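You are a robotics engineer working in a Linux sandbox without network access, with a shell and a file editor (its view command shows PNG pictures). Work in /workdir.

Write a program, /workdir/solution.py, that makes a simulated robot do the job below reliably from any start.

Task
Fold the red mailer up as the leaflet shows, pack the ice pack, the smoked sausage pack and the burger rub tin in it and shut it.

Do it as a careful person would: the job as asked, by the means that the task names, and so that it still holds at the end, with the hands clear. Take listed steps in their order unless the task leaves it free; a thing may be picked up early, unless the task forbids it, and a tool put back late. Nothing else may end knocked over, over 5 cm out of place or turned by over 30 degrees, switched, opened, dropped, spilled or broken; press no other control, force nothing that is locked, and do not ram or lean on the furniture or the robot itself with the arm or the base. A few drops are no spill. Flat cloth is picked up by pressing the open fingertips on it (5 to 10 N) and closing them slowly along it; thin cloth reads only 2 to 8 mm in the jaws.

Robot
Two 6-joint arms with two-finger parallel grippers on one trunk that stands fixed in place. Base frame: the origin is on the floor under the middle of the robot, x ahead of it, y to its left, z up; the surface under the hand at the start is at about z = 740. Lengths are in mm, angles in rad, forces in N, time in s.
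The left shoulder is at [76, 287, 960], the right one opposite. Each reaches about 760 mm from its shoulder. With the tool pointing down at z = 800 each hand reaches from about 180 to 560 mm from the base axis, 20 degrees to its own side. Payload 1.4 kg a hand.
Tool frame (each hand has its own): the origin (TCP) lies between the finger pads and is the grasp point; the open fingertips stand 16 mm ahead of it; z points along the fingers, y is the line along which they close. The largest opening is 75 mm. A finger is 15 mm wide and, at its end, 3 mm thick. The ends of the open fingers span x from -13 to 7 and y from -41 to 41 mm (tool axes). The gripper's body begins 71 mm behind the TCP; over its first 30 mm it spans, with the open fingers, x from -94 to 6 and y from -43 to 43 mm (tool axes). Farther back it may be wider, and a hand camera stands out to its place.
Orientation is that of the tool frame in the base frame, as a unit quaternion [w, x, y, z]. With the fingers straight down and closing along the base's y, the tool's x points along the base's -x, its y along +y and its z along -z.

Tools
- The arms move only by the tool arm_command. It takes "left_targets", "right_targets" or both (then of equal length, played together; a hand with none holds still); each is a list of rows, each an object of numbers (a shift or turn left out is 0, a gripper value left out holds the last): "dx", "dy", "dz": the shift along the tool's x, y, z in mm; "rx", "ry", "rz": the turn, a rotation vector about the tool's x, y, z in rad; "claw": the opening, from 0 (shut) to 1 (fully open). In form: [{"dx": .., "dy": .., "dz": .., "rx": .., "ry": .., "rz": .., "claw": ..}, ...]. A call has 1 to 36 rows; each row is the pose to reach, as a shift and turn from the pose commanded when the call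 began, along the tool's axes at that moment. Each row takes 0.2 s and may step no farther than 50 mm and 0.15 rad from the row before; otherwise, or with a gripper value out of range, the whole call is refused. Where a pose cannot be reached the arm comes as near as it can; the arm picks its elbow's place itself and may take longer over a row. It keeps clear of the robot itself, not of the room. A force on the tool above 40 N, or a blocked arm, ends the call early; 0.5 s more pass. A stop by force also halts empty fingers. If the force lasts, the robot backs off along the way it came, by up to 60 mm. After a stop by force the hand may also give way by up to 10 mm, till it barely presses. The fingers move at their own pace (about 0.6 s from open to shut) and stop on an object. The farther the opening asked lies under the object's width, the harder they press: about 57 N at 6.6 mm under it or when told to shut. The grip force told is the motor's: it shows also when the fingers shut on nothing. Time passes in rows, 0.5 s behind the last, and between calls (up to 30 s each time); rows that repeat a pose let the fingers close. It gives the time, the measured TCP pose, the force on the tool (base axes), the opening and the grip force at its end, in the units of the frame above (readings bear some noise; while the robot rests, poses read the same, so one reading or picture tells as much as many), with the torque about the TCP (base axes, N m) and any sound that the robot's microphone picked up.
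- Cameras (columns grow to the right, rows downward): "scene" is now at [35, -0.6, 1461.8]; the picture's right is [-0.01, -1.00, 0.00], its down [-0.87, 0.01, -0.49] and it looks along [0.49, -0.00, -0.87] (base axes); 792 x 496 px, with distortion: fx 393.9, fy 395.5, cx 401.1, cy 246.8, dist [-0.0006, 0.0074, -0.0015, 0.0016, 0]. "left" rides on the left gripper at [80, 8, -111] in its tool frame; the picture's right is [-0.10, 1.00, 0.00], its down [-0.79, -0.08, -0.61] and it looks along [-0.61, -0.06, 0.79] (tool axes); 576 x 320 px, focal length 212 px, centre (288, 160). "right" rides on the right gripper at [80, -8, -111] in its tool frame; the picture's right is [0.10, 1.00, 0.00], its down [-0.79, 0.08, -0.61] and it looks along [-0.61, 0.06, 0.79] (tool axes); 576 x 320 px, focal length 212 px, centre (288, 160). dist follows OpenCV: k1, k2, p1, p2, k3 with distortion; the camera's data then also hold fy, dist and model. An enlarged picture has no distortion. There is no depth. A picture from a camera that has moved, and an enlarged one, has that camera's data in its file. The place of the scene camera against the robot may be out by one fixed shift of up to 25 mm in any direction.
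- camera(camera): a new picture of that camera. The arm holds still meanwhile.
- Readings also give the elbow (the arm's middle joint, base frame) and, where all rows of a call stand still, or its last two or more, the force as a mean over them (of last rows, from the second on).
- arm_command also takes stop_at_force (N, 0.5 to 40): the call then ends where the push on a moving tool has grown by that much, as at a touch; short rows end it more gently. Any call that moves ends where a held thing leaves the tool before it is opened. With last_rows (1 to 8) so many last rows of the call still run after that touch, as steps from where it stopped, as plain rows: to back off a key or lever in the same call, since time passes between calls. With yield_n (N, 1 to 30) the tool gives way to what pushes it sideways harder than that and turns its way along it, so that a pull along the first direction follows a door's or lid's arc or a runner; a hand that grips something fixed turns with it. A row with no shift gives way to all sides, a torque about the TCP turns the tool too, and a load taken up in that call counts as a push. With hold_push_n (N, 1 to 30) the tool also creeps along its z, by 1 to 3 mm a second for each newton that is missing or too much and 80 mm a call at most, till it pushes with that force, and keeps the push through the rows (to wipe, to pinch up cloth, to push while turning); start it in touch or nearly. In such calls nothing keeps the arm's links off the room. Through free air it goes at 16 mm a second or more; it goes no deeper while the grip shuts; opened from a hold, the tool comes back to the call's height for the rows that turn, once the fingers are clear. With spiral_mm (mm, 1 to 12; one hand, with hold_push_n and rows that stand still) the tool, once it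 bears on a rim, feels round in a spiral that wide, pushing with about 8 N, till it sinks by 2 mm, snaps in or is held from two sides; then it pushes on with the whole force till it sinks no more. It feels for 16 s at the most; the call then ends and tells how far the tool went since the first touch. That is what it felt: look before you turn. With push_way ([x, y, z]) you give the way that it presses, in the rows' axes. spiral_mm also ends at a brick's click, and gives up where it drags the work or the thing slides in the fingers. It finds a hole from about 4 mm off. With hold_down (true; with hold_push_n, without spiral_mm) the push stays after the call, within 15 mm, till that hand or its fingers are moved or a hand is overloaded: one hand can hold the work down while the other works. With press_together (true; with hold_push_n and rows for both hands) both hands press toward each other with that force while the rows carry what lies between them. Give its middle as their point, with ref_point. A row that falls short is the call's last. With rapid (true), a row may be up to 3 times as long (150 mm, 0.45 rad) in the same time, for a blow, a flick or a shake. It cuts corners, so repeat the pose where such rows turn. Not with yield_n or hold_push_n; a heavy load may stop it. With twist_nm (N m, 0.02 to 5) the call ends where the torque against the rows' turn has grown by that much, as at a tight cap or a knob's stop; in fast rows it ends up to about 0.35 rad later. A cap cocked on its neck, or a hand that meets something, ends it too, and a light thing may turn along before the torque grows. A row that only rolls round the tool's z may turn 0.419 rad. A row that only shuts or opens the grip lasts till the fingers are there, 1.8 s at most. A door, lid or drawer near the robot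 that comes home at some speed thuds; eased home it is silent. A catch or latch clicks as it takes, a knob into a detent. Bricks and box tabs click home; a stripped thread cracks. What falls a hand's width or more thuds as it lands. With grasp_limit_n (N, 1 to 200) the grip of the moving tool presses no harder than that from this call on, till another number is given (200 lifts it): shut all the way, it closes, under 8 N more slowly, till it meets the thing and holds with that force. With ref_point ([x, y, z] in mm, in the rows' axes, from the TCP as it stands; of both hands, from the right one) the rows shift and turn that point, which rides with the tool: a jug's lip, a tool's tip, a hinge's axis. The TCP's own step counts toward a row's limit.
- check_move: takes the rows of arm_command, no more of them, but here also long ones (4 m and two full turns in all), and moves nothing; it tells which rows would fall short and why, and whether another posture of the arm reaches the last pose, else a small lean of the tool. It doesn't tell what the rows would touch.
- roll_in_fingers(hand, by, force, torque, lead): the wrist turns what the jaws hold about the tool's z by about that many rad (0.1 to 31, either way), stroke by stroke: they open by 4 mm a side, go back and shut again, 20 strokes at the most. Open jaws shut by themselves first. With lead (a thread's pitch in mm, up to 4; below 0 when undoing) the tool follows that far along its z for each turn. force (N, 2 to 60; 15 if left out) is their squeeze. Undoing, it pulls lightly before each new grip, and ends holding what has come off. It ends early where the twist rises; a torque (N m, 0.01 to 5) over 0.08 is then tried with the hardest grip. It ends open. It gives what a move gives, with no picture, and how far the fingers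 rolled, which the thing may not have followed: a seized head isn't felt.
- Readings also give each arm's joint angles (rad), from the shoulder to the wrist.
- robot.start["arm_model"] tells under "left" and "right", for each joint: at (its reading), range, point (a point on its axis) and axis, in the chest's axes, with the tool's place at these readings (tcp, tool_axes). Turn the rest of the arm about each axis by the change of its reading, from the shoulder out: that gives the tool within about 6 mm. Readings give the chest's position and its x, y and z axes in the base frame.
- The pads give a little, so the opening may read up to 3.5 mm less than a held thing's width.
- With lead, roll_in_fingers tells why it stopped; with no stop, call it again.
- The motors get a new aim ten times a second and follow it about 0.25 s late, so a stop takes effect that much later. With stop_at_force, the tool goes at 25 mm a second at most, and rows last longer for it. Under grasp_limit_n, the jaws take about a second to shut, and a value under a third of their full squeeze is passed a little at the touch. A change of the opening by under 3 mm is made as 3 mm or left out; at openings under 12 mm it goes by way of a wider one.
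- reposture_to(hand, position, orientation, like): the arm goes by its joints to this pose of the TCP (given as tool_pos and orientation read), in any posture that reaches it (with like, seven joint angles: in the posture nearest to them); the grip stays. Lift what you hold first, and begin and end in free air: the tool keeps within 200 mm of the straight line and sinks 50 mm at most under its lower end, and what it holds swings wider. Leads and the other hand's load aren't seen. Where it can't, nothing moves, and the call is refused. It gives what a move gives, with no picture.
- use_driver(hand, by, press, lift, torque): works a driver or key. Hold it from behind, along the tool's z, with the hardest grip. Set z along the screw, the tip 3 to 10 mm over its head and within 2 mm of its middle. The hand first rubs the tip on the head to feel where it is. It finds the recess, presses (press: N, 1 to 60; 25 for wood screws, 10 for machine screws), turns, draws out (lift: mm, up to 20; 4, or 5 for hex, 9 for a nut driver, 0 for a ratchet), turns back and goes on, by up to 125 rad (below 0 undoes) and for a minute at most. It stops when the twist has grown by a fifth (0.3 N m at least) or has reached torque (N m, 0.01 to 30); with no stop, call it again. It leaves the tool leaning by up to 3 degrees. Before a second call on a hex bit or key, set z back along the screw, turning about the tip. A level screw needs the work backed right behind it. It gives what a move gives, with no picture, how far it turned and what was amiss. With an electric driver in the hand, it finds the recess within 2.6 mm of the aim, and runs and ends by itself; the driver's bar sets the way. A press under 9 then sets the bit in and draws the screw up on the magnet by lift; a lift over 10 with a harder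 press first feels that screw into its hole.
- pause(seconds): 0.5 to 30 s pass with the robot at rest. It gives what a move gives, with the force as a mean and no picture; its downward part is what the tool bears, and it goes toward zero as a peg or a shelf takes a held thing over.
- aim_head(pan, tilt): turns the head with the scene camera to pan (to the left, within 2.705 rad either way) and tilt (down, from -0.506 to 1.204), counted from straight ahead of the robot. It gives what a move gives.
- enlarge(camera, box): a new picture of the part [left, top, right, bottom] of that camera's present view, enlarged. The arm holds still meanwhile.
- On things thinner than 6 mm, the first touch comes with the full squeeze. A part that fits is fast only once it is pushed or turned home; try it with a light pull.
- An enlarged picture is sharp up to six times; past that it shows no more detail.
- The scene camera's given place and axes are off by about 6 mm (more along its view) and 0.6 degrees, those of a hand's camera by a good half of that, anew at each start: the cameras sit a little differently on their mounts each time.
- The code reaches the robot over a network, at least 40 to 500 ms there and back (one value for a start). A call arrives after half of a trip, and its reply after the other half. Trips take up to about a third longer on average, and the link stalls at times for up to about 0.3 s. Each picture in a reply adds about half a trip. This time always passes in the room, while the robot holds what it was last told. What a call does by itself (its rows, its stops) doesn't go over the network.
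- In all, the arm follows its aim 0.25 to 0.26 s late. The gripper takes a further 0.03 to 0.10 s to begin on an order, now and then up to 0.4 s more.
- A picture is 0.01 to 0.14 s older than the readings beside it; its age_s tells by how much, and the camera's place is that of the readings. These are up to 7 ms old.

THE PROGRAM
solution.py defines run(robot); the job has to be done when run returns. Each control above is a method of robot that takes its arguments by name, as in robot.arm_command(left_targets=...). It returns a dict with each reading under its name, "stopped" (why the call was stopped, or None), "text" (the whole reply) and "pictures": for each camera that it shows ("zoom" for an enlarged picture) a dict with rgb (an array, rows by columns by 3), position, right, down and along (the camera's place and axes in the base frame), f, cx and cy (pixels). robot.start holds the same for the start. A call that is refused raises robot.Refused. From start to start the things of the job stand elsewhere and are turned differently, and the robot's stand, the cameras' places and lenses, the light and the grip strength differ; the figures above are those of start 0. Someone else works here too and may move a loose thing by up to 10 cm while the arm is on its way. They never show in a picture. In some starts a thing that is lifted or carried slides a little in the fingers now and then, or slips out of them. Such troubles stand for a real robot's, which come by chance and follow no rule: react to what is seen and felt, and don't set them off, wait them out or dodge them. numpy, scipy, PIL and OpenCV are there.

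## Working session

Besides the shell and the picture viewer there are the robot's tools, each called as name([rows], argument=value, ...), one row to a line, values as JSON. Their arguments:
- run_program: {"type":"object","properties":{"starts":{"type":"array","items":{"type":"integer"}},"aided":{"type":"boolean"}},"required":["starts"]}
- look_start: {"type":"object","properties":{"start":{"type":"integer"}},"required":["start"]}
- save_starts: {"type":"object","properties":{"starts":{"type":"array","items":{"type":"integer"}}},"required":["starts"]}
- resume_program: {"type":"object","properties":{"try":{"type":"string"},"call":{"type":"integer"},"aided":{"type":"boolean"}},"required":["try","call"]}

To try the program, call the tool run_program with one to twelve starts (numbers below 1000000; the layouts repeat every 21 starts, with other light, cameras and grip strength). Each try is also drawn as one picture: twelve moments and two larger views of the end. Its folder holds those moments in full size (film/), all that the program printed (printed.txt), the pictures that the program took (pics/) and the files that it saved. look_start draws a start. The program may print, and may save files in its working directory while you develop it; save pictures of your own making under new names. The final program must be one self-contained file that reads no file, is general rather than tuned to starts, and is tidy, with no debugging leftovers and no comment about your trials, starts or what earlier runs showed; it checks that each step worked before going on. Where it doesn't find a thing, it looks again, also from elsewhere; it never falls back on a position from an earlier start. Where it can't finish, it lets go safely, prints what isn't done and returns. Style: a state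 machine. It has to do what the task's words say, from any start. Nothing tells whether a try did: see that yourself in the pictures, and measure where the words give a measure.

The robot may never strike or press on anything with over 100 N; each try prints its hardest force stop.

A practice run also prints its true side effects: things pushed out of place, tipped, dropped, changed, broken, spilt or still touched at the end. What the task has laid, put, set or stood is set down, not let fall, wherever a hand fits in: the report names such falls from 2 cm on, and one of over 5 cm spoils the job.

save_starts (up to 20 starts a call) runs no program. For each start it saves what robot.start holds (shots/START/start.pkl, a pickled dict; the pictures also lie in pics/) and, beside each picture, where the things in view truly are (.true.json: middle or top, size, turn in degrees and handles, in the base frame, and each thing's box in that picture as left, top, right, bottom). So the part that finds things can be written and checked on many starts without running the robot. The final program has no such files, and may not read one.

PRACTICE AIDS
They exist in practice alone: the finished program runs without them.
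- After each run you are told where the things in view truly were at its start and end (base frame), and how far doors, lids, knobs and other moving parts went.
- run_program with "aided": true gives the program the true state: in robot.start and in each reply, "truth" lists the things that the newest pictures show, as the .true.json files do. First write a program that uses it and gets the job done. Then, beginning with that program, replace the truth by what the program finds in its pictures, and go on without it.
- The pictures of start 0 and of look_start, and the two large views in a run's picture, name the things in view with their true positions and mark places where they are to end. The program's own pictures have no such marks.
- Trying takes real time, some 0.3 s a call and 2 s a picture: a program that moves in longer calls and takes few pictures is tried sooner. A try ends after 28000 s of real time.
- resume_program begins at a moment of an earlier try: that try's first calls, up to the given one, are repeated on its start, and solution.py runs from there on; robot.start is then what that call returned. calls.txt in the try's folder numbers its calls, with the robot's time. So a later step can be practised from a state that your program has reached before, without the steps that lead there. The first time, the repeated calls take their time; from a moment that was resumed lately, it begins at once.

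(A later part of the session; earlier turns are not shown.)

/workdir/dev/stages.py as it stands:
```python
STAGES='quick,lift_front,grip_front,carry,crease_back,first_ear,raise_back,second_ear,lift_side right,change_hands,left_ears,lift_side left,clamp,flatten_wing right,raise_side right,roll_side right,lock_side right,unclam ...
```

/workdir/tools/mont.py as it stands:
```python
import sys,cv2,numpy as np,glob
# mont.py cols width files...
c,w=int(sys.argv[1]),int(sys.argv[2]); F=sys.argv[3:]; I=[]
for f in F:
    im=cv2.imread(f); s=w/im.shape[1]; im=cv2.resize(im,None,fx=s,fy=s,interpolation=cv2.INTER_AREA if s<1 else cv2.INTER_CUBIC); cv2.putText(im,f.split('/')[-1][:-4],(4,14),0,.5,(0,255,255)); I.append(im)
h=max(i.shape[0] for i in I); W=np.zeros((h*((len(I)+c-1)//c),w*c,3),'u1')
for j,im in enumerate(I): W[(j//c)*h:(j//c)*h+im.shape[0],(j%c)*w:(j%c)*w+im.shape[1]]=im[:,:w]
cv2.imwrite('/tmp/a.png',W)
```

```bash
cd /workdir; wc -l src/* dev/*.py; cat tools/mk2.sh; cat tools/last.sh
```

```text
    87 src/a_math.py
   121 src/b_arm.py
    56 src/c0_mailer.py
   165 src/c_view.py
   157 src/d_body.py
   168 src/e_hand.py
   433 src/g_job.py
    38 dev/base.py
    22 dev/bot0.py
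    51 dev/chk.py
    15 dev/coll.py
    51 dev/dry.py
    57 dev/dry2.py
    45 dev/e1.py
    12 dev/e10.py
    11 dev/e11.py
    21 dev/e12.py
    26 dev/e13.py
    21 dev/e2.py
    29 dev/e3.py
     4 dev/e4.py
    35 dev/e5.py
    21 dev/e6.py
    17 dev/e7.py
    21 dev/e8.py
    29 dev/e9.py
    42 dev/flat.py
    91 dev/h2.py
    27 dev/harness.py
    21 dev/mk12.py
     1 dev/n.py
     6 dev/off.py
     9 dev/off2.py
    16 dev/q0.py
    16 dev/q12.py
    16 dev/q5.py
     8 dev/reach.py
    55 dev/s1.py
    68 dev/s2.py
    88 dev/s3.py
   132 dev/s4.py
    28 dev/s5.py
    43 dev/s6.py
    15 dev/s7.py
    22 dev/s8.py
    10 dev/scan.py
     1 dev/stages.py
     1 dev/t0.py
     1 dev/t12.py
     1 dev/t5.py
    48 dev/x.py
  2479 total
#!/bin/bash
# mk2.sh [-r RUN STAGE] "stage,stage,..." files...
cd /workdir; R="RESUME=None"
if [ "$1" = -r ]; then R=$(python3 -c "
import glob,base64,zlib,pickle,sys
f=glob.glob('runs/%03d_*/ck$3.pk'%$2)[0]; d=open(f,'rb').read(); print(f,'call',pickle.loads(d)['n'],file=sys.stderr); print('RESUME=',repr(base64.b64encode(zlib.compress(d))))"); shift 3; fi
N=$1; shift
(cat $(ls src/*.py | LC_ALL=C sort) dev/h2.py dev/stages.py "$@"; echo "STAGES=STAGES[:$N]"; echo "$R") > solution.py; python3 -m py_compile solution.py
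#!/bin/bash
cd /workdir; d=$(ls -d runs/* | tail -1); cat $d/log.txt; python3 tools/mont.py ${1:-4} ${2:-440} $d/[0-9]*.jpg
```

resume_program(try="runs/050_start5", call=547, aided=true)

```text
start 5: the program ran to its end; ended at 812 s after 94 calls; force stops 0; side effects: none; picture: runs/051_start5/film.png
truly, at the start (base frame, mm): red mailer middle [392.0, 21.0, 741.0], turned -81.0 degrees; ice pack middle [523.0, -243.0, 749.0], turned 84.0 degrees; red mailer inside top [396.0, 22.0, 743.0], turned -81.0 degrees; smoked sausage pack middle [309.0, 390.0, 749.0], turned 0.0 degrees; burger rub tin middle [394.0, -354.0, 749.0], turned -58.0 degrees; red mailer right front ear middle [317.0, -128.0, 741.0], turned to -0.0 degrees (shut 90.0, open 0.0); red mailer right wall top middle [422.0, -156.0, 741.0], turned to 0.0 degrees (shut 90.0, open 0.0); red mailer right inner wall middle [428.0, -192.0, 741.0], turned to 0.0 degrees (shut 90.0, open 0.0); red mailer right outer wall middle [416.0, -119.0, 741.0], turned to 0.0 degrees (shut 90.0, open 0.0); red mailer left front ear middle [272.0, 138.0, 741.0], turned to -0.0 degrees (shut 90.0, open 0.0); red mailer left outer wall middle [369.0, 162.0, 741.0], turned to 0.0 degrees (shut 90.0, open 0.0); red mailer left wall top middle [363.0, 199.0, 741.0], turned to 0.0 degrees (shut 90.0, open 0.0); red mailer right back ear middle [513.0, -96.0, 741.0], turned to 0.0 degrees (shut 90.0, open 0.0); red mailer front wall middle [293.0, 5.0, 741.0], turned to 0.0 degrees (shut 90.0, open 0.0); red mailer left inner wall middle [357.0, 235.0, 741.0], turned to 0.0 degrees (shut 90.0, open 0.0); red mailer left back ear middle [468.0, 171.0, 741.0], turned to 0.0 degrees (shut 90.0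, open 0.0)
truly, at the end (base frame, mm): red mailer middle [384.0, 14.0, 741.0], turned -81.0 degrees; ice pack middle [384.0, 12.0, 752.0], turned 99.0 degrees; smoked sausage pack middle [379.0, 9.0, 770.0], turned -83.0 degrees; burger rub tin middle [383.0, 8.0, 788.0], turned 99.0 degrees; red mailer left lid wing middle [413.0, 118.0, 876.0], turned to 86.6 degrees (shut 90.0, open 0.0); red mailer right wall top middle [399.0, -90.0, 810.0], turned to 79.0 degrees (shut 90.0, open 0.0); red mailer left wall top middle [368.0, 118.0, 810.0], turned to 79.1 degrees (shut 90.0, open 0.0); red mailer right lid wing middle [454.0, -94.0, 876.0], turned to 40.4 degrees (shut 90.0, open 0.0); red mailer right outer wall middle [400.0, -94.0, 776.0], turned to 89.7 degrees (shut 90.0, open 0.0); red mailer right inner wall middle [399.0, -87.0, 777.0], turned to 100.3 degrees (shut 90.0, open 0.0); red mailer left outer wall middle [368.0, 121.0, 776.0], turned to 89.7 degrees (shut 90.0, open 0.0); red mailer left inner wall middle [369.0, 114.0, 777.0], turned to 100.2 degrees (shut 90.0, open 0.0); red mailer left back ear middle [405.0, 123.0, 775.0], turned to 89.6 degrees (shut 90.0, open 0.0); red mailer left front ear middle [332.0, 112.0, 774.0], turned to 89.6 degrees (shut 90.0, open 0.0); red mailer front wall middle [318.0, 4.0, 775.0], turned to 90.3 degrees (shut 90.0, open 0.0); red mailer lid middle [453.0, 24.0, 874.0], turned to -1.4 degrees (shut 90.0, open 0.0)
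truly, parts that move: red mailer right front ear turns from 90 (shut) to 0 (open) degrees: -0 at the start, -0 to 92.6 on the way, 89.6 at the end; red mailer right wall top turns from 90 (shut) to 0 (open) degrees: 0 at the start, 0 to 80.3 on the way, 79 at the end; red mailer right inner wall turns from 90 (shut) to 0 (open) degrees: 0 at the start, 0 to 140 on the way, 100.3 at the end; red mailer right outer wall turns from 90 (shut) to 0 (open) degrees: 0 at the start, 0 to 90.5 on the way, 89.7 at the end; red mailer left front ear turns from 90 (shut) to 0 (open) degrees: -0 at the start, -0 to 92 on the way, 89.6 at the end; red mailer left outer wall turns from 90 (shut) to 0 (open) degrees: 0 at the start, -0.1 to 90.5 on the way, 89.7 at the end; red mailer left wall top turns from 90 (shut) to 0 (open) degrees: 0 at the start, -0.8 to 80.3 on the way, 79.1 at the end; red mailer right back ear turns from 90 (shut) to 0 (open) degrees: 0 at the start, 0 to 90.2 on the way, 89.6 at the end
```

```bash
cd /workdir; tools/last.sh 4 400
```

```text
555 l holds at -64,48,51 err 2,4,-2 F 1,0,14 w2/56 | @381,9,742,6 t0
== hold_front ck 24 call 555 t 693.8
561 r tuck held at 66,31,243 err -1,1,-2 F -2,1,0 w2/34 | tuck=4
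563 r tuck bent at 27,31,212 err 2,1,1 F -1,0,2 w2/34 | tuck=75
565 r tuck open at 9,37,196 err -2,2,-11 F -1,-0,3 w70/2 | lid=8 tuck=85
567 r tuck at 9,37,190 err -2,2,-8 F -0,-1,4 w70/2 | tuck=93
569 r tuck at 15,37,181 err -3,2,-10 F -2,0,4 w70/1 | lid=6 tuck=108
571 r tuck at 21,37,175 err -4,2,-9 F -3,-0,4 w70/1 | tuck=119
573 r tuck at 29,37,168 err -4,2,-8 F 0,-0,3 w70/2 | lid=4 tuck=132
575 r tuck at 38,38,158 err -5,3,-12 F -2,0,4 w70/1 | lid=1 tuck=146
577 r tuck at 36,39,152 err -7,4,-18 F -2,0,3 w70/0 | 
584 look lid=-1 tuck=86
== fold_tuck ck 25 call 584 t 734.4
588 r sweep 35 lag -8.4 f 4.4 at 36,127,114 err -7,-5,2 F 4,2,-1 w0/0 | Rwing=33
590 r sweep 80 lag 6.8 f 3.1 at 40,112,116 err 12,5,4 F 4,4,-2 w0/0 | Rwing=39
592 r sweep 120 lag 2.1 f 4.6 at 58,95,120 err 21,15,8 F 0,8,0 w0/0 | Rwing=55 @384,13,742,9 t0 ice@385,11,752,99 t0 smo@379,9,770,-83 t0 bur@384,8,788,99 t0
594 r sweep 158 lag -13.2 f 5.3 at 79,85,123 err 24,23,12 F -5,8,4 w0/0 | Rwing=73 @386,16,741,10 t0 ice@387,14,752,101 t0 smo@382,12,770,-82 t0
596 r wing at 82,90,124 err 23,23,12 F -1,6,2 w0/0 | 
599 look back=91 lid=2 Rwing=40 @383,13,741,8 t0 ice@384,11,752,99 t0 smo@379,9,770,-83 t0
== fold_wing ck 26 call 599 t 756.2
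== release ck 27 call 609 t 769.1
617 r holds at -67,47,51 err -1,2,-2 F 1,-1,17 w3/56 | 
== hold_front ck 28 call 617 t 780.9
621 l sweep 35 lag -8.3 f 4.4 at 29,130,112 err -9,-2,-0 F 3,1,-2 w0/43 | Lwing=42
623 l sweep 80 lag -0.8 f 3.2 at 24,107,112 err 0,-1,1 F -1,2,2 w0/43 | Lwing=75
625 l sweep 120 lag -2.0 f 2.9 at 34,79,115 err 2,-1,3 F -0,3,1 w0/43 | lid=-1 Lwing=119
627 l sweep 158 lag 0.0 f 2.2 at 52,64,114 err 1,3,2 F -3,3,2 w0/43 | lid=-3 Lwing=149
629 l wing at 55,69,114 err 1,3,2 F -2,2,1 w0/43 | 
632 look back=89 Lwing=87
== fold_wing ck 29 call 632 t 802.7
['ile "solution.py", line 1130, in release', 'File "solution.py", line 695, in park', 'File "solution.py", line 672, in move'] <run_path>.OutOfReach: right hand would fall short: row 2 (row 2: joint 6 at its end (1 is at the shoulder); short by 19.0 mm and 0.0 rad; another posture of the arm reaches the last pose)
```

```bash
cd /workdir; cat src/g_job.py
```

```text
# ---------------------------------------------------------------- the job

class Mailer:
    """What is known of the mailer: its frame and the angles of its creases."""

    def __init__(self):
        self.pose = None
        self.angles = dict.fromkeys(PANELS, 0.0)


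WORK = Pose([372, 0, TABLE], np.eye(3))
FRONT_FLAT = Flap((-66.5, 50, 0), -U, 67.6, ACROSS)
FRONT = Flap((-66.5, 50, 0), -U, 67.6, rx(-15) @ ACROSS)
FRONT_SWING = Flap((-66.5, 55, 0), -U, 67.6, rx(-25) @ ACROSS)
FRONT_HOLD = Flap((-66.5, 80, 0), -U, 67.6, rx(-44) @ ACROSS)
FRONT_LOW = Flap((-66.5, 48, 0), -U, 67.6, rx(-54) @ ACROSS)
INNER_FLAT = Flap((-12, 183.1, 0), V, 65.7, DOWN)
INNER = Flap((-12, 183.1, 0), V, 65.7, ry(-30) @ DOWN)
STRADDLE = ry(-42) @ DOWN
PRESSING = ry(-48) @ DOWN


def on_back(angle, s, v):
    """A point on the outside of the back wall and the lid, s from the floor."""
    return vec(66.5 + s * cosd(angle) + 1.4 * sind(angle), v, 1.4 + s * sind(angle) - 1.4 * cosd(angle))


def on_side(outer, inner, r, u):
    """A point of the inner wall, r from its crease, with the two walls at these slopes."""
    v, z = vec(108.2, 1.4) + sum(length * vec(cosd(a), sind(a))
                                 for length, a in ((68, outer), (6.9, (outer + inner) / 2), (r, inner)))
    return vec(u, v, z)


def side_normal(slope):
    return vec(0, -sind(slope), cosd(slope))


class Item:
    """A thing to pack: its size, and the pose of the middle of its underside, with x along it."""

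    def __init__(self, name, length, width):
        self.name, self.length, self.width, self.height = name, length, width, 18.0
        self.pose = None


def make_items():
    return [Item("ice pack", 115, 55), Item("smoked sausage pack", 145, 45), Item("burger rub tin", 85, 54)]


class Job:
    def __init__(self, robot):
        self.robot, self.body, self.mailer = robot, Body(robot), Mailer()
        self.left, self.right = (Hand(self.body, self.mailer, name) for name in HANDS)
        self.items = make_items()

    def lift_front(self):
        for _ in range(2):
            self.left.stroke(FRONT_FLAT, self.mailer.angles["front"], 36)
            self.look(self.left)

    def grip_front(self):
        hand = self.left
        r = hand.grab(FRONT, self.mailer.angles["front"], -15)
        hand.move(*[FRONT.gripped(a, r, force=-UP * 5) for a in (80, 90, 100, 116)], step=12, rest=20)
        hand.note("turned")
        hand.move(*[FRONT.gripped(a, r, force=-UP) for a in (100, 85, 72)], step=12, rest=1)

    def carry(self):
        hand = self.left
        for k in range(2):
            self.look()
            grip = self.mailer.pose.inv() * (hand.aimed() if k else self.body.pose("left"))
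            hand.move((WORK * grip).shifted(0, 0, 1 - k), step=15, rest=1)
        self.look()

    def regrip_front(self, flap, angle):
        hand = self.left
        hand.move(hand.aimed(), step=12)
        hand.jaws(24)
        hand.move(flap.gripped(angle, 42, 24), step=15)
        hand.jaws(0, 4, grasp_limit_n=200)
        hand.note("regrip")

    def crease_back(self):
        """The right hand pins the back wall, the left swings the floor up against it."""
        self.regrip_front(FRONT_SWING, 70)
        pin = Spot((108, 55, 2), rx(-32) @ ACROSS, HEEL, 0)
        self.right.move(pin.but(UP * 120), pin.but(UP * 12), step=40)
        self.right.move(pin, pin.but(force=-UP * 28), step=8)

        def swung(floor, push):
            wall = 72 + 0.5 * floor
            hinge = vec(66.5 - 133 * cosd(floor), 55, 1.4 + 133 * sind(floor))
            force = push * vec(sind(floor), 0, cosd(floor)) + push * floor / 50 * vec(cosd(floor), 0, -sind(floor))
            return Spot(hinge + 42 * FRONT_SWING.way(wall), FRONT_SWING.R(wall - 90), HEEL, 0, force)

        self.left.move(swung(0, 0), swung(15, 1.5), swung(30, 2), swung(45, 2.5), swung(60, 3), swung(72, 3), step=15, rest=15)
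        self.left.note("swung")
        self.left.move(swung(55, 1), swung(38, 0), step=15)
        self.right.move(pin, pin.but((0, 10, 15)), step=10)
        self.right.move(pin.but((0, 130, 110)), step=40)
        self.left.move(*[swung(a, 0) for a in (25, 12, 0)], step=15)
        self.look()
        self.regrip_front(FRONT_HOLD, 66)
        self.left.move(FRONT_HOLD.gripped(90, 40, 0, -UP * 4), FRONT_HOLD.gripped(90, 40, 0, -UP * 16), step=12)
        self.left.note("down")
        self.look()

    def fold_ear(self, hand, end, wall):
        """Push an ear of the back wall (end 1) or of the front wall (end -1) far round, so that it stays in."""
        lean = ry(end * (90 - wall))

        def spot(angle, gap=0):
            way, normal = lean @ vec(-end * sind(angle), cosd(angle), 0), lean @ vec(-end * cosd(angle), -sind(angle), 0)
            place = vec(end * 66.5, 105, 0) + lean @ UP * 32 + 42 * way - (gap + (2 if end > 0 else 6)) * normal
            if end > 0:
                R = rz(0.38 * angle) @ rx(-54) @ DOWN
            else:
                R = rx(-12 - 0.16 * angle) @ rz(50 - 0.4 * angle) @ DOWN
            return Spot(place, R, HEEL if end > 0 else TIP, 0, (0.8 + angle / 110) * normal)

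        start = spot(0, 14).free()
        hand.move(start.but((0, 60, 45) if end > 0 else (0, 10, 70)), start, step=40)
        hand.sweep(spot, [[10, 30, 50, 70, 90], [125, 159]], 15)
        hand.wait(12)
        hand.note("ear")
        clear = spot(78, 8).free()
        hand.move(spot(120).but(force=spot(120).force / 2), spot(98).free(), clear, clear.but((0, 60, 55)), step=25)

    def first_ear(self):
        self.fold_ear(self.right, -1, 90)
        self.look()

    def raise_back(self):
        def behind(angle, force):
            s, v = np.interp(angle, (20, 60), (135, 105)), np.interp(angle, (25, 60), (108, 76))
            R = rz(np.interp(angle, (20, 45, 90), (12, 4, -5))) @ rx(-56) @ DOWN
            return Spot(on_back(angle, s, v), R, vec(6 * sind(angle), -3 * cosd(angle), 16), 0,
                        force * vec(-sind(angle), 0, cosd(angle)))

        hand, angle = self.right, self.mailer.angles["back"]
        start = behind(angle, 0).but(-UP * 25)
        hand.move(start.but((0, 95, 80)), start.but((0, 75, 0)), step=40)
        hand.move(start, step=20)
        hand.note("under")
        hand.sweep(lambda a: behind(a, 1.5 + a / 40), [[angle + 5, 45, 60], [75, 90], [100, 108]], 18, 1.6, 2)
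        hand.wait(15)
        hand.note("swept")
        self.look()
        hand.move(behind(90, 2), behind(70, 0), behind(50, 0).but(V * 15), step=18)
        hand.move(behind(50, 0).but(V * 110), step=30)
        self.look()

    def second_ear(self):
        self.fold_ear(self.right, 1, self.mailer.angles["back"] - 3)
        self.look()

    def change_hands(self):
        hold = FRONT_SWING.gripped(90, 42, 36)
        self.right.move(hold.drawn_back(90).but(V * 30), hold.drawn_back(45), step=35)
        self.right.move(hold, step=15)
        self.right.jaws(0, 4, grasp_limit_n=200)
        self.right.move(FRONT_SWING.gripped(90, 42, 0, -UP * 16), step=10)
        self.right.note("holds")
        self.left.let_go(30, 70, 14)
        self.left.move(Spot((-20, 230, 130), rx(-45) @ rz(-45) @ DOWN, width=0), step=45)
        self.look()

    def left_ears(self):
        self.fold_ear(self.left, 1, self.mailer.angles["back"] - 3)
        self.fold_ear(self.left, -1, 90)
        self.look()

    def clamp(self):
        """The left hand takes over: its palm keeps the front ear down, and its jaws shut on both ears."""
        def behind(angle, force):
            R = rz(np.interp(angle, (40, 90), (24, 0))) @ rx(-56) @ DOWN
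            return Spot(on_back(angle, 212, 68), R, HEEL, 0, force * vec(-sind(angle), 0, cosd(angle)))

        holder, pusher = self.left, self.right
        spot = Spot((20, 105, 4), STRADDLE, HEEL, 45)
        holder.move(spot.but((-10, 25, 115)), spot.but((-5, 0, 75)), step=30)
        holder.settle()
        holder.move(spot.but(UP * 12), step=15)
        holder.move(spot.but(width=30), spot.but(width=30, force=-UP * 20, lever=PALM), step=8, rest=1)
        holder.note("palm", HEEL)
        pusher.let_go(30, 70, 14)
        self.look()
        angle = self.mailer.angles["back"]
        start = behind(angle - 14, 0)
        pusher.move(Spot((-20, 230, 160), rx(-45) @ rz(-45) @ DOWN, width=0), start.but((0, 130, 25)), step=45)
        pusher.move(start, step=30)
        pusher.note("behind")
        pusher.sweep(lambda a: behind(a, 0.3 + a / 90), [[angle, 80], [93]], 18)
        holder.jaws(0, 5, grasp_limit_n=200)
        holder.note("clamped", HEEL)
        pusher.move(behind(82, 0), behind(82, 0).but(V * 150), step=25)
        self.look()

    def flatten_wing(self, hand):
        """A wing that stands forward would be in the side wall's way."""
        spot = Spot((66, 140, 145), ry(-56) @ DOWN, TIP, 0)
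        hand.move(spot.but((-45, 75, 20), R=rz(45) @ rx(-50) @ DOWN), spot.but((-35, 0, 0)), step=40)
        hand.move(spot, spot.but(U * 20, force=U * 1.5), step=10, rest=15)
        hand.note("flat")
        hand.move(spot.but((-25, 0, 0)), spot.but((-60, 90, -20), R=ry(-40) @ DOWN), step=30)
        self.look()

    def lift_side(self, hand):
        hand.stroke(INNER_FLAT, 0, 42, 16, 9)
        self.look(hand)

    def raise_side(self, hand):
        angle = hand.angle("top") + hand.angle("inner")
        r = hand.grab(INNER, angle, angle - 48)

        def held(outer, inner, force):
            return Spot(on_side(outer, inner, r, INNER.hinge[0]), INNER.R(inner - 90), HEEL, 0, force)

        hand.move(held(0, 80, -UP * 2), held(0, 100, -UP * 2), step=12, rest=10)
        hand.note("bent")
        hand.sweep(lambda a: held(a, 116, side_normal(a) * (0.3 + a / 40)), [[15, 30, 45], [60, 75], [88]], 12, tries=2)
        hand.wait(15)
        hand.note("swung")
        hand.move(held(75, 105, side_normal(75)), held(52, 105, UP * 0), step=12, rest=1)
        hand.let_go(50, 45)
        self.look(hand)

    def roll_side(self, hand):
        outer = hand.angle("outer")
        inner = outer + hand.angle("top") + hand.angle("inner")

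        def pushing(outer, inner, force, gap=0):
            return Spot(on_side(outer, inner, 40, 12) - side_normal(inner) * (2 + gap), STRADDLE, vec(6, -37.5, 16), 75,
                        force * side_normal(inner))

        start = pushing(outer, inner, 0, 12)
        hand.move(start.but((-20, 10, 40)), start, step=25)
        for outer, inner, force in ((75, 130, 1), (85, 150, 2), (88, 170, 3), (88, 190, 3), (88, 210, 3), (88, 225, 3)):
            hand.move(pushing(outer, inner, force), step=10, rest=1)
            hand.note("roll", vec(6, -37.5, 16))
        for width, v, z in ((52, 103, 32), (40, 104, 22), (28, 104.7, 18)):
            hand.move(Spot((20, v, z), STRADDLE, HEEL, width, -UP * 2), step=8, rest=2, grasp_limit_n=60)
            hand.note("squeeze", HEEL)
        for width in (18, 13, 9):
            hand.jaws(width, 3, grasp_limit_n=14)
            hand.note("squeeze", HEEL)

    def lock_side(self, hand):
        def press(force, z=73):
            hand.move(Spot((-32, 104.7, z), PRESSING, PALM, None, -UP * force), step=8, rest=3)
            hand.note("press", PALM)

        clicks = self.body.clicks
        for width in (None, 8, 9.5):
            if width:
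                press(2)
                hand.jaws(16)
                hand.jaws(width, 5)
            for force in (4, 14, 22, 26, 30, 33):
                if self.body.clicks == clicks:
                    press(force)
            if self.body.clicks > clicks:
                break
        press(15, 71)
        self.look()

    def unclamp(self, hand):
        hand.let_go(45, 0)
        hand.move(Spot((-10, 105, 85), STRADDLE, HEEL), Spot((-20, 200, 100), ry(-25) @ DOWN), step=25)
        self.body.resync(hand.name)
        self.look()

    def leave_sides(self):
        for hand in (self.left, self.right):
            hand.let_go(40, 0)
            hand.move(Spot((-10, 105, 85), STRADDLE, HEEL), Spot((-20, 230, 110), ry(-25) @ DOWN), step=25)
            hand.park(75)
        self.look()

    def choose_grip(self, hand, item):
        """The tool's pose in the item's frame. That frame is turned so that the camera is on its -x side."""
        if item.pose.R[:, 0] @ (item.pose.p - self.body.arm[hand.name].base) < 0:
            item.pose = item.pose * Pose(np.zeros(3), rz(180))
        for lean in (26, 16, 38, 48):
            R = ry(-lean) @ DOWN
            grip = Pose(vec(0, 0, 4 + 6 * sind(lean)) - R @ TIP, R)
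            for turn in (0, 180):
                pose = item.pose * Pose(np.zeros(3), rz(turn))
                if self.body.reaches(hand.name, [(pose * grip).shifted(0, 0, z) for z in (110, -5)]):
                    item.pose = pose
                    return grip
        return None

    def pack(self):
        for layer, item in enumerate(self.items):
            self.look_for(item)
            hand = self.left if item.pose.p[1] > self.mailer.pose.p[1] else self.right
            grip = self.choose_grip(hand, item)
            pick = item.pose * grip
            hand.move(Goal(pick.shifted(0, 0, 110), 75), pick.shifted(0, 0, 35), step=45)
            hand.settle()
            hand.move(pick, step=10)
            hand.jaws(0, 6, grasp_limit_n=15)
            hand.note("picked")

            def held(u, v, z, tilt):
                return self.mailer.pose * Pose([u, v * SIDE[hand.name], z], ry(-tilt) @ rz(-90 * SIDE[hand.name])) * grip

            floor = CARD + 18 * layer
            place = held(3, 0, floor + 4, 9)
            way = [held(-20, 250, 95, 15), held(0, 0, 95, 20), held(4, 0, floor + 25, 12)]
            hand.move(pick.shifted(0, 0, 30), pick.shifted(0, 0, 88), step=20)
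            hand.note("lifted")
            hand.move(*way[:2], step=25)
            hand.move(way[2], step=15)
            hand.settle()
            hand.move(place, Goal(place, force=-UP * 2), step=6, rest=1)
            hand.note("placed")
            hand.jaws(item.width + 8)
            hand.move(*way[::-1], step=25)
            hand.park(75)
            self.look()

    def tuck(self):
        crease = panel_pose("lid", self.mailer.angles)([264.2, 35, CARD / 2]) - UP * CARD / 2
        return Flap(crease, U, 61.5, rx(-38) @ ACROSS)

    def on_tuck(self, lid, fold, r, torques, R, at, width=0):
        """A fingertip on the tuck's outside, pushing so as to bend the lid's and the tuck's crease with these torques."""
        frame = panel_pose("tuck", {"back": self.mailer.angles["back"], "lid": lid, "tuck": fold})
        across = torques[1] / r
        along = (torques[1] - torques[0] + across * 129.3 * cosd(fold)) / (129.3 * sind(fold))
        return Spot(frame([264.2 + r, 35, 0]), R, at, width, frame.R @ vec(-along, 0, across))

    def fold_tuck(self):
        hand, tuck, angles = self.right, self.tuck(), self.mailer.angles
        slope = angles["back"] + angles["lid"] + angles["tuck"]
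        hold = tuck.gripped(slope + 6, 43, 60)
        hand.move(hold.drawn_back(45).but(V * 90, R=tuck.R(15)), hold.drawn_back(40), step=40)
        hand.move(hold, step=15)
        hand.jaws(0, 6, grasp_limit_n=40)
        hand.note("tuck held")
        hand.move(*[tuck.gripped(a, 43, 0, U * 1.2) for a in (110, 130, 150, 166)], step=12, rest=5)
        hand.note("tuck bent")

        def pressing(fold, torque=240, lid=6, width=70):
            return self.on_tuck(lid, fold, 45, (15 * lid, torque), tuck.R(60), HEEL + V * width / 2, width)

        hand.move(pressing(72, width=14).but(R=tuck.R(72)), pressing(76), step=10)
        hand.note("tuck open", HEEL + V * 35)
        for fold in (88, 100, 112, 124, 136):
            hand.move(pressing(fold, lid=min(6, (115 - fold) / 5)), step=10, rest=1)
            hand.note("tuck", HEEL + V * 35)
        hand.wait(15)
        hand.note("tuck", HEEL + V * 35)
        hand.move(pressing(115, 140, 0), pressing(95, 60, 0), pressing(70, 0, 0), step=12)
        hand.move(pressing(70, 0, 0).but((-20, 120, 10)), step=30)
        hand.park(0)
        self.look()

    def hold_front(self, hand):
        hold = FRONT_LOW.gripped(90, 47, 30)
        hand.move(hold.but((0, 150, 70)), hold.but(UP * 40), step=40)
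        hand.move(hold, step=15)
        hand.jaws(0, 4, grasp_limit_n=200)
        hand.move(FRONT_LOW.gripped(90, 47, 0, -UP * 16), step=10)
        hand.note("holds")

    def release(self, hand):
        hand.let_go(24, 0)
        hand.move(FRONT_LOW.gripped(90, 92, 24), FRONT_LOW.gripped(90, 110, 24).but(V * 150), step=30)
        hand.park(0)

    def fold_wing(self, hand):
        hinge = panel_pose("lid", self.mailer.angles)([177, 97.5, CARD / 2])

        def spot(angle, gap=0):
            turn, give = rz(angle), np.interp(angle, (0, 20, 60, 120), (0, -6, -4, 5))
            return Spot(hinge + U * give + turn @ vec(3 + gap, 40, 0), rz(12 + 0.3 * angle) @ rx(-62) @ DOWN, HEEL, 0,
                        -np.interp(angle, (0, 20), (1, 4.4)) * turn @ U)

        start = spot(hand.angle("wing"), 18).free()
        hand.move(start.but((-30, 130, 30), R=rz(20) @ start.R), start.but((0, 50, 10)), start, step=40)
        hand.sweep(spot, [[5, 20, 35], [50, 65, 80], [100, 120], [140, 158]], 10, 1.6)
        hand.wait(15)
        hand.note("wing")
        clear = spot(80, 10).free()
        hand.move(spot(125).but(force=spot(125).force / 2), spot(100).free(), clear, clear.but((-10, 90, 30)), step=20)
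        self.look()

    def lower_lid(self):
        guide, angles = self.left, self.mailer.angles
        start = self.on_tuck(angles["lid"], angles["tuck"], 38, (0, 0), ry(-30) @ rx(-35) @ ACROSS, HEEL)
        guide.move(start.but((-20, 130, 20)), start.but(UP * 20), step=35)
        for lid, fold, torques in ((5, 85, (0, 20)), (12, 95, (120, 70)), (20, 102, (230, 100)), (30, 106, (240, 115)),
                                   (40, 108, (240, 125)), (50, 110, (240, 130))):
            guide.move(self.on_tuck(lid, fold, 38, torques, start.R, HEEL), step=8, rest=1)
            guide.note("lower", HEEL)
        self.look()

    def shut(self):
        pusher, guide, back = self.right, self.left, self.mailer.angles["back"]

        def on_lid(lid, force, gap=0):
            frame = panel_pose("lid", {"back": back, "lid": lid})
            return Spot(frame([235, 60, -gap]), rx(-50) @ DOWN, HEEL, 0, force * frame.R @ UP)

        R = ry(-30) @ rx(-35) @ ACROSS
        start = on_lid(self.mailer.angles["lid"], 0, 15)
        pusher.move(start.but((-15, 120, 20), R=rz(20) @ start.R), start, step=35)
        for lid in (54, 60, 65, 69):
            self.body.move(6, 1, **{pusher.name: pusher.goal(on_lid(lid, 1.5)),
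                                    guide.name: guide.goal(self.on_tuck(lid, 112, 36, (90, 135), R, HEEL))})
            guide.note("guide", HEEL)
        away = self.on_tuck(69, 95, 30, (0, 0), R, HEEL)
        pusher.move(on_lid(69, 2.5))
        guide.move(away, away.but((-15, 0, 10)), step=8)
        guide.move(away.but((-25, 150, 60)), step=30)
        for lid, force in ((170, 3), (176, 3), (180, 5), (181, 10), (182, 18)):
            pusher.move(on_lid(lid - back, force), step=6, rest=2)
            pusher.note("lid", HEEL)
        pusher.move(on_lid(180 - back, 0), on_lid(180 - back, 0, 25), step=8, rest=3)
        pusher.note("off")
        pusher.move(on_lid(180 - back, 0, 70), step=15)
        pusher.park()
        guide.park()
        self.look()
        self.robot.pause(seconds=20)
        self.look()
```

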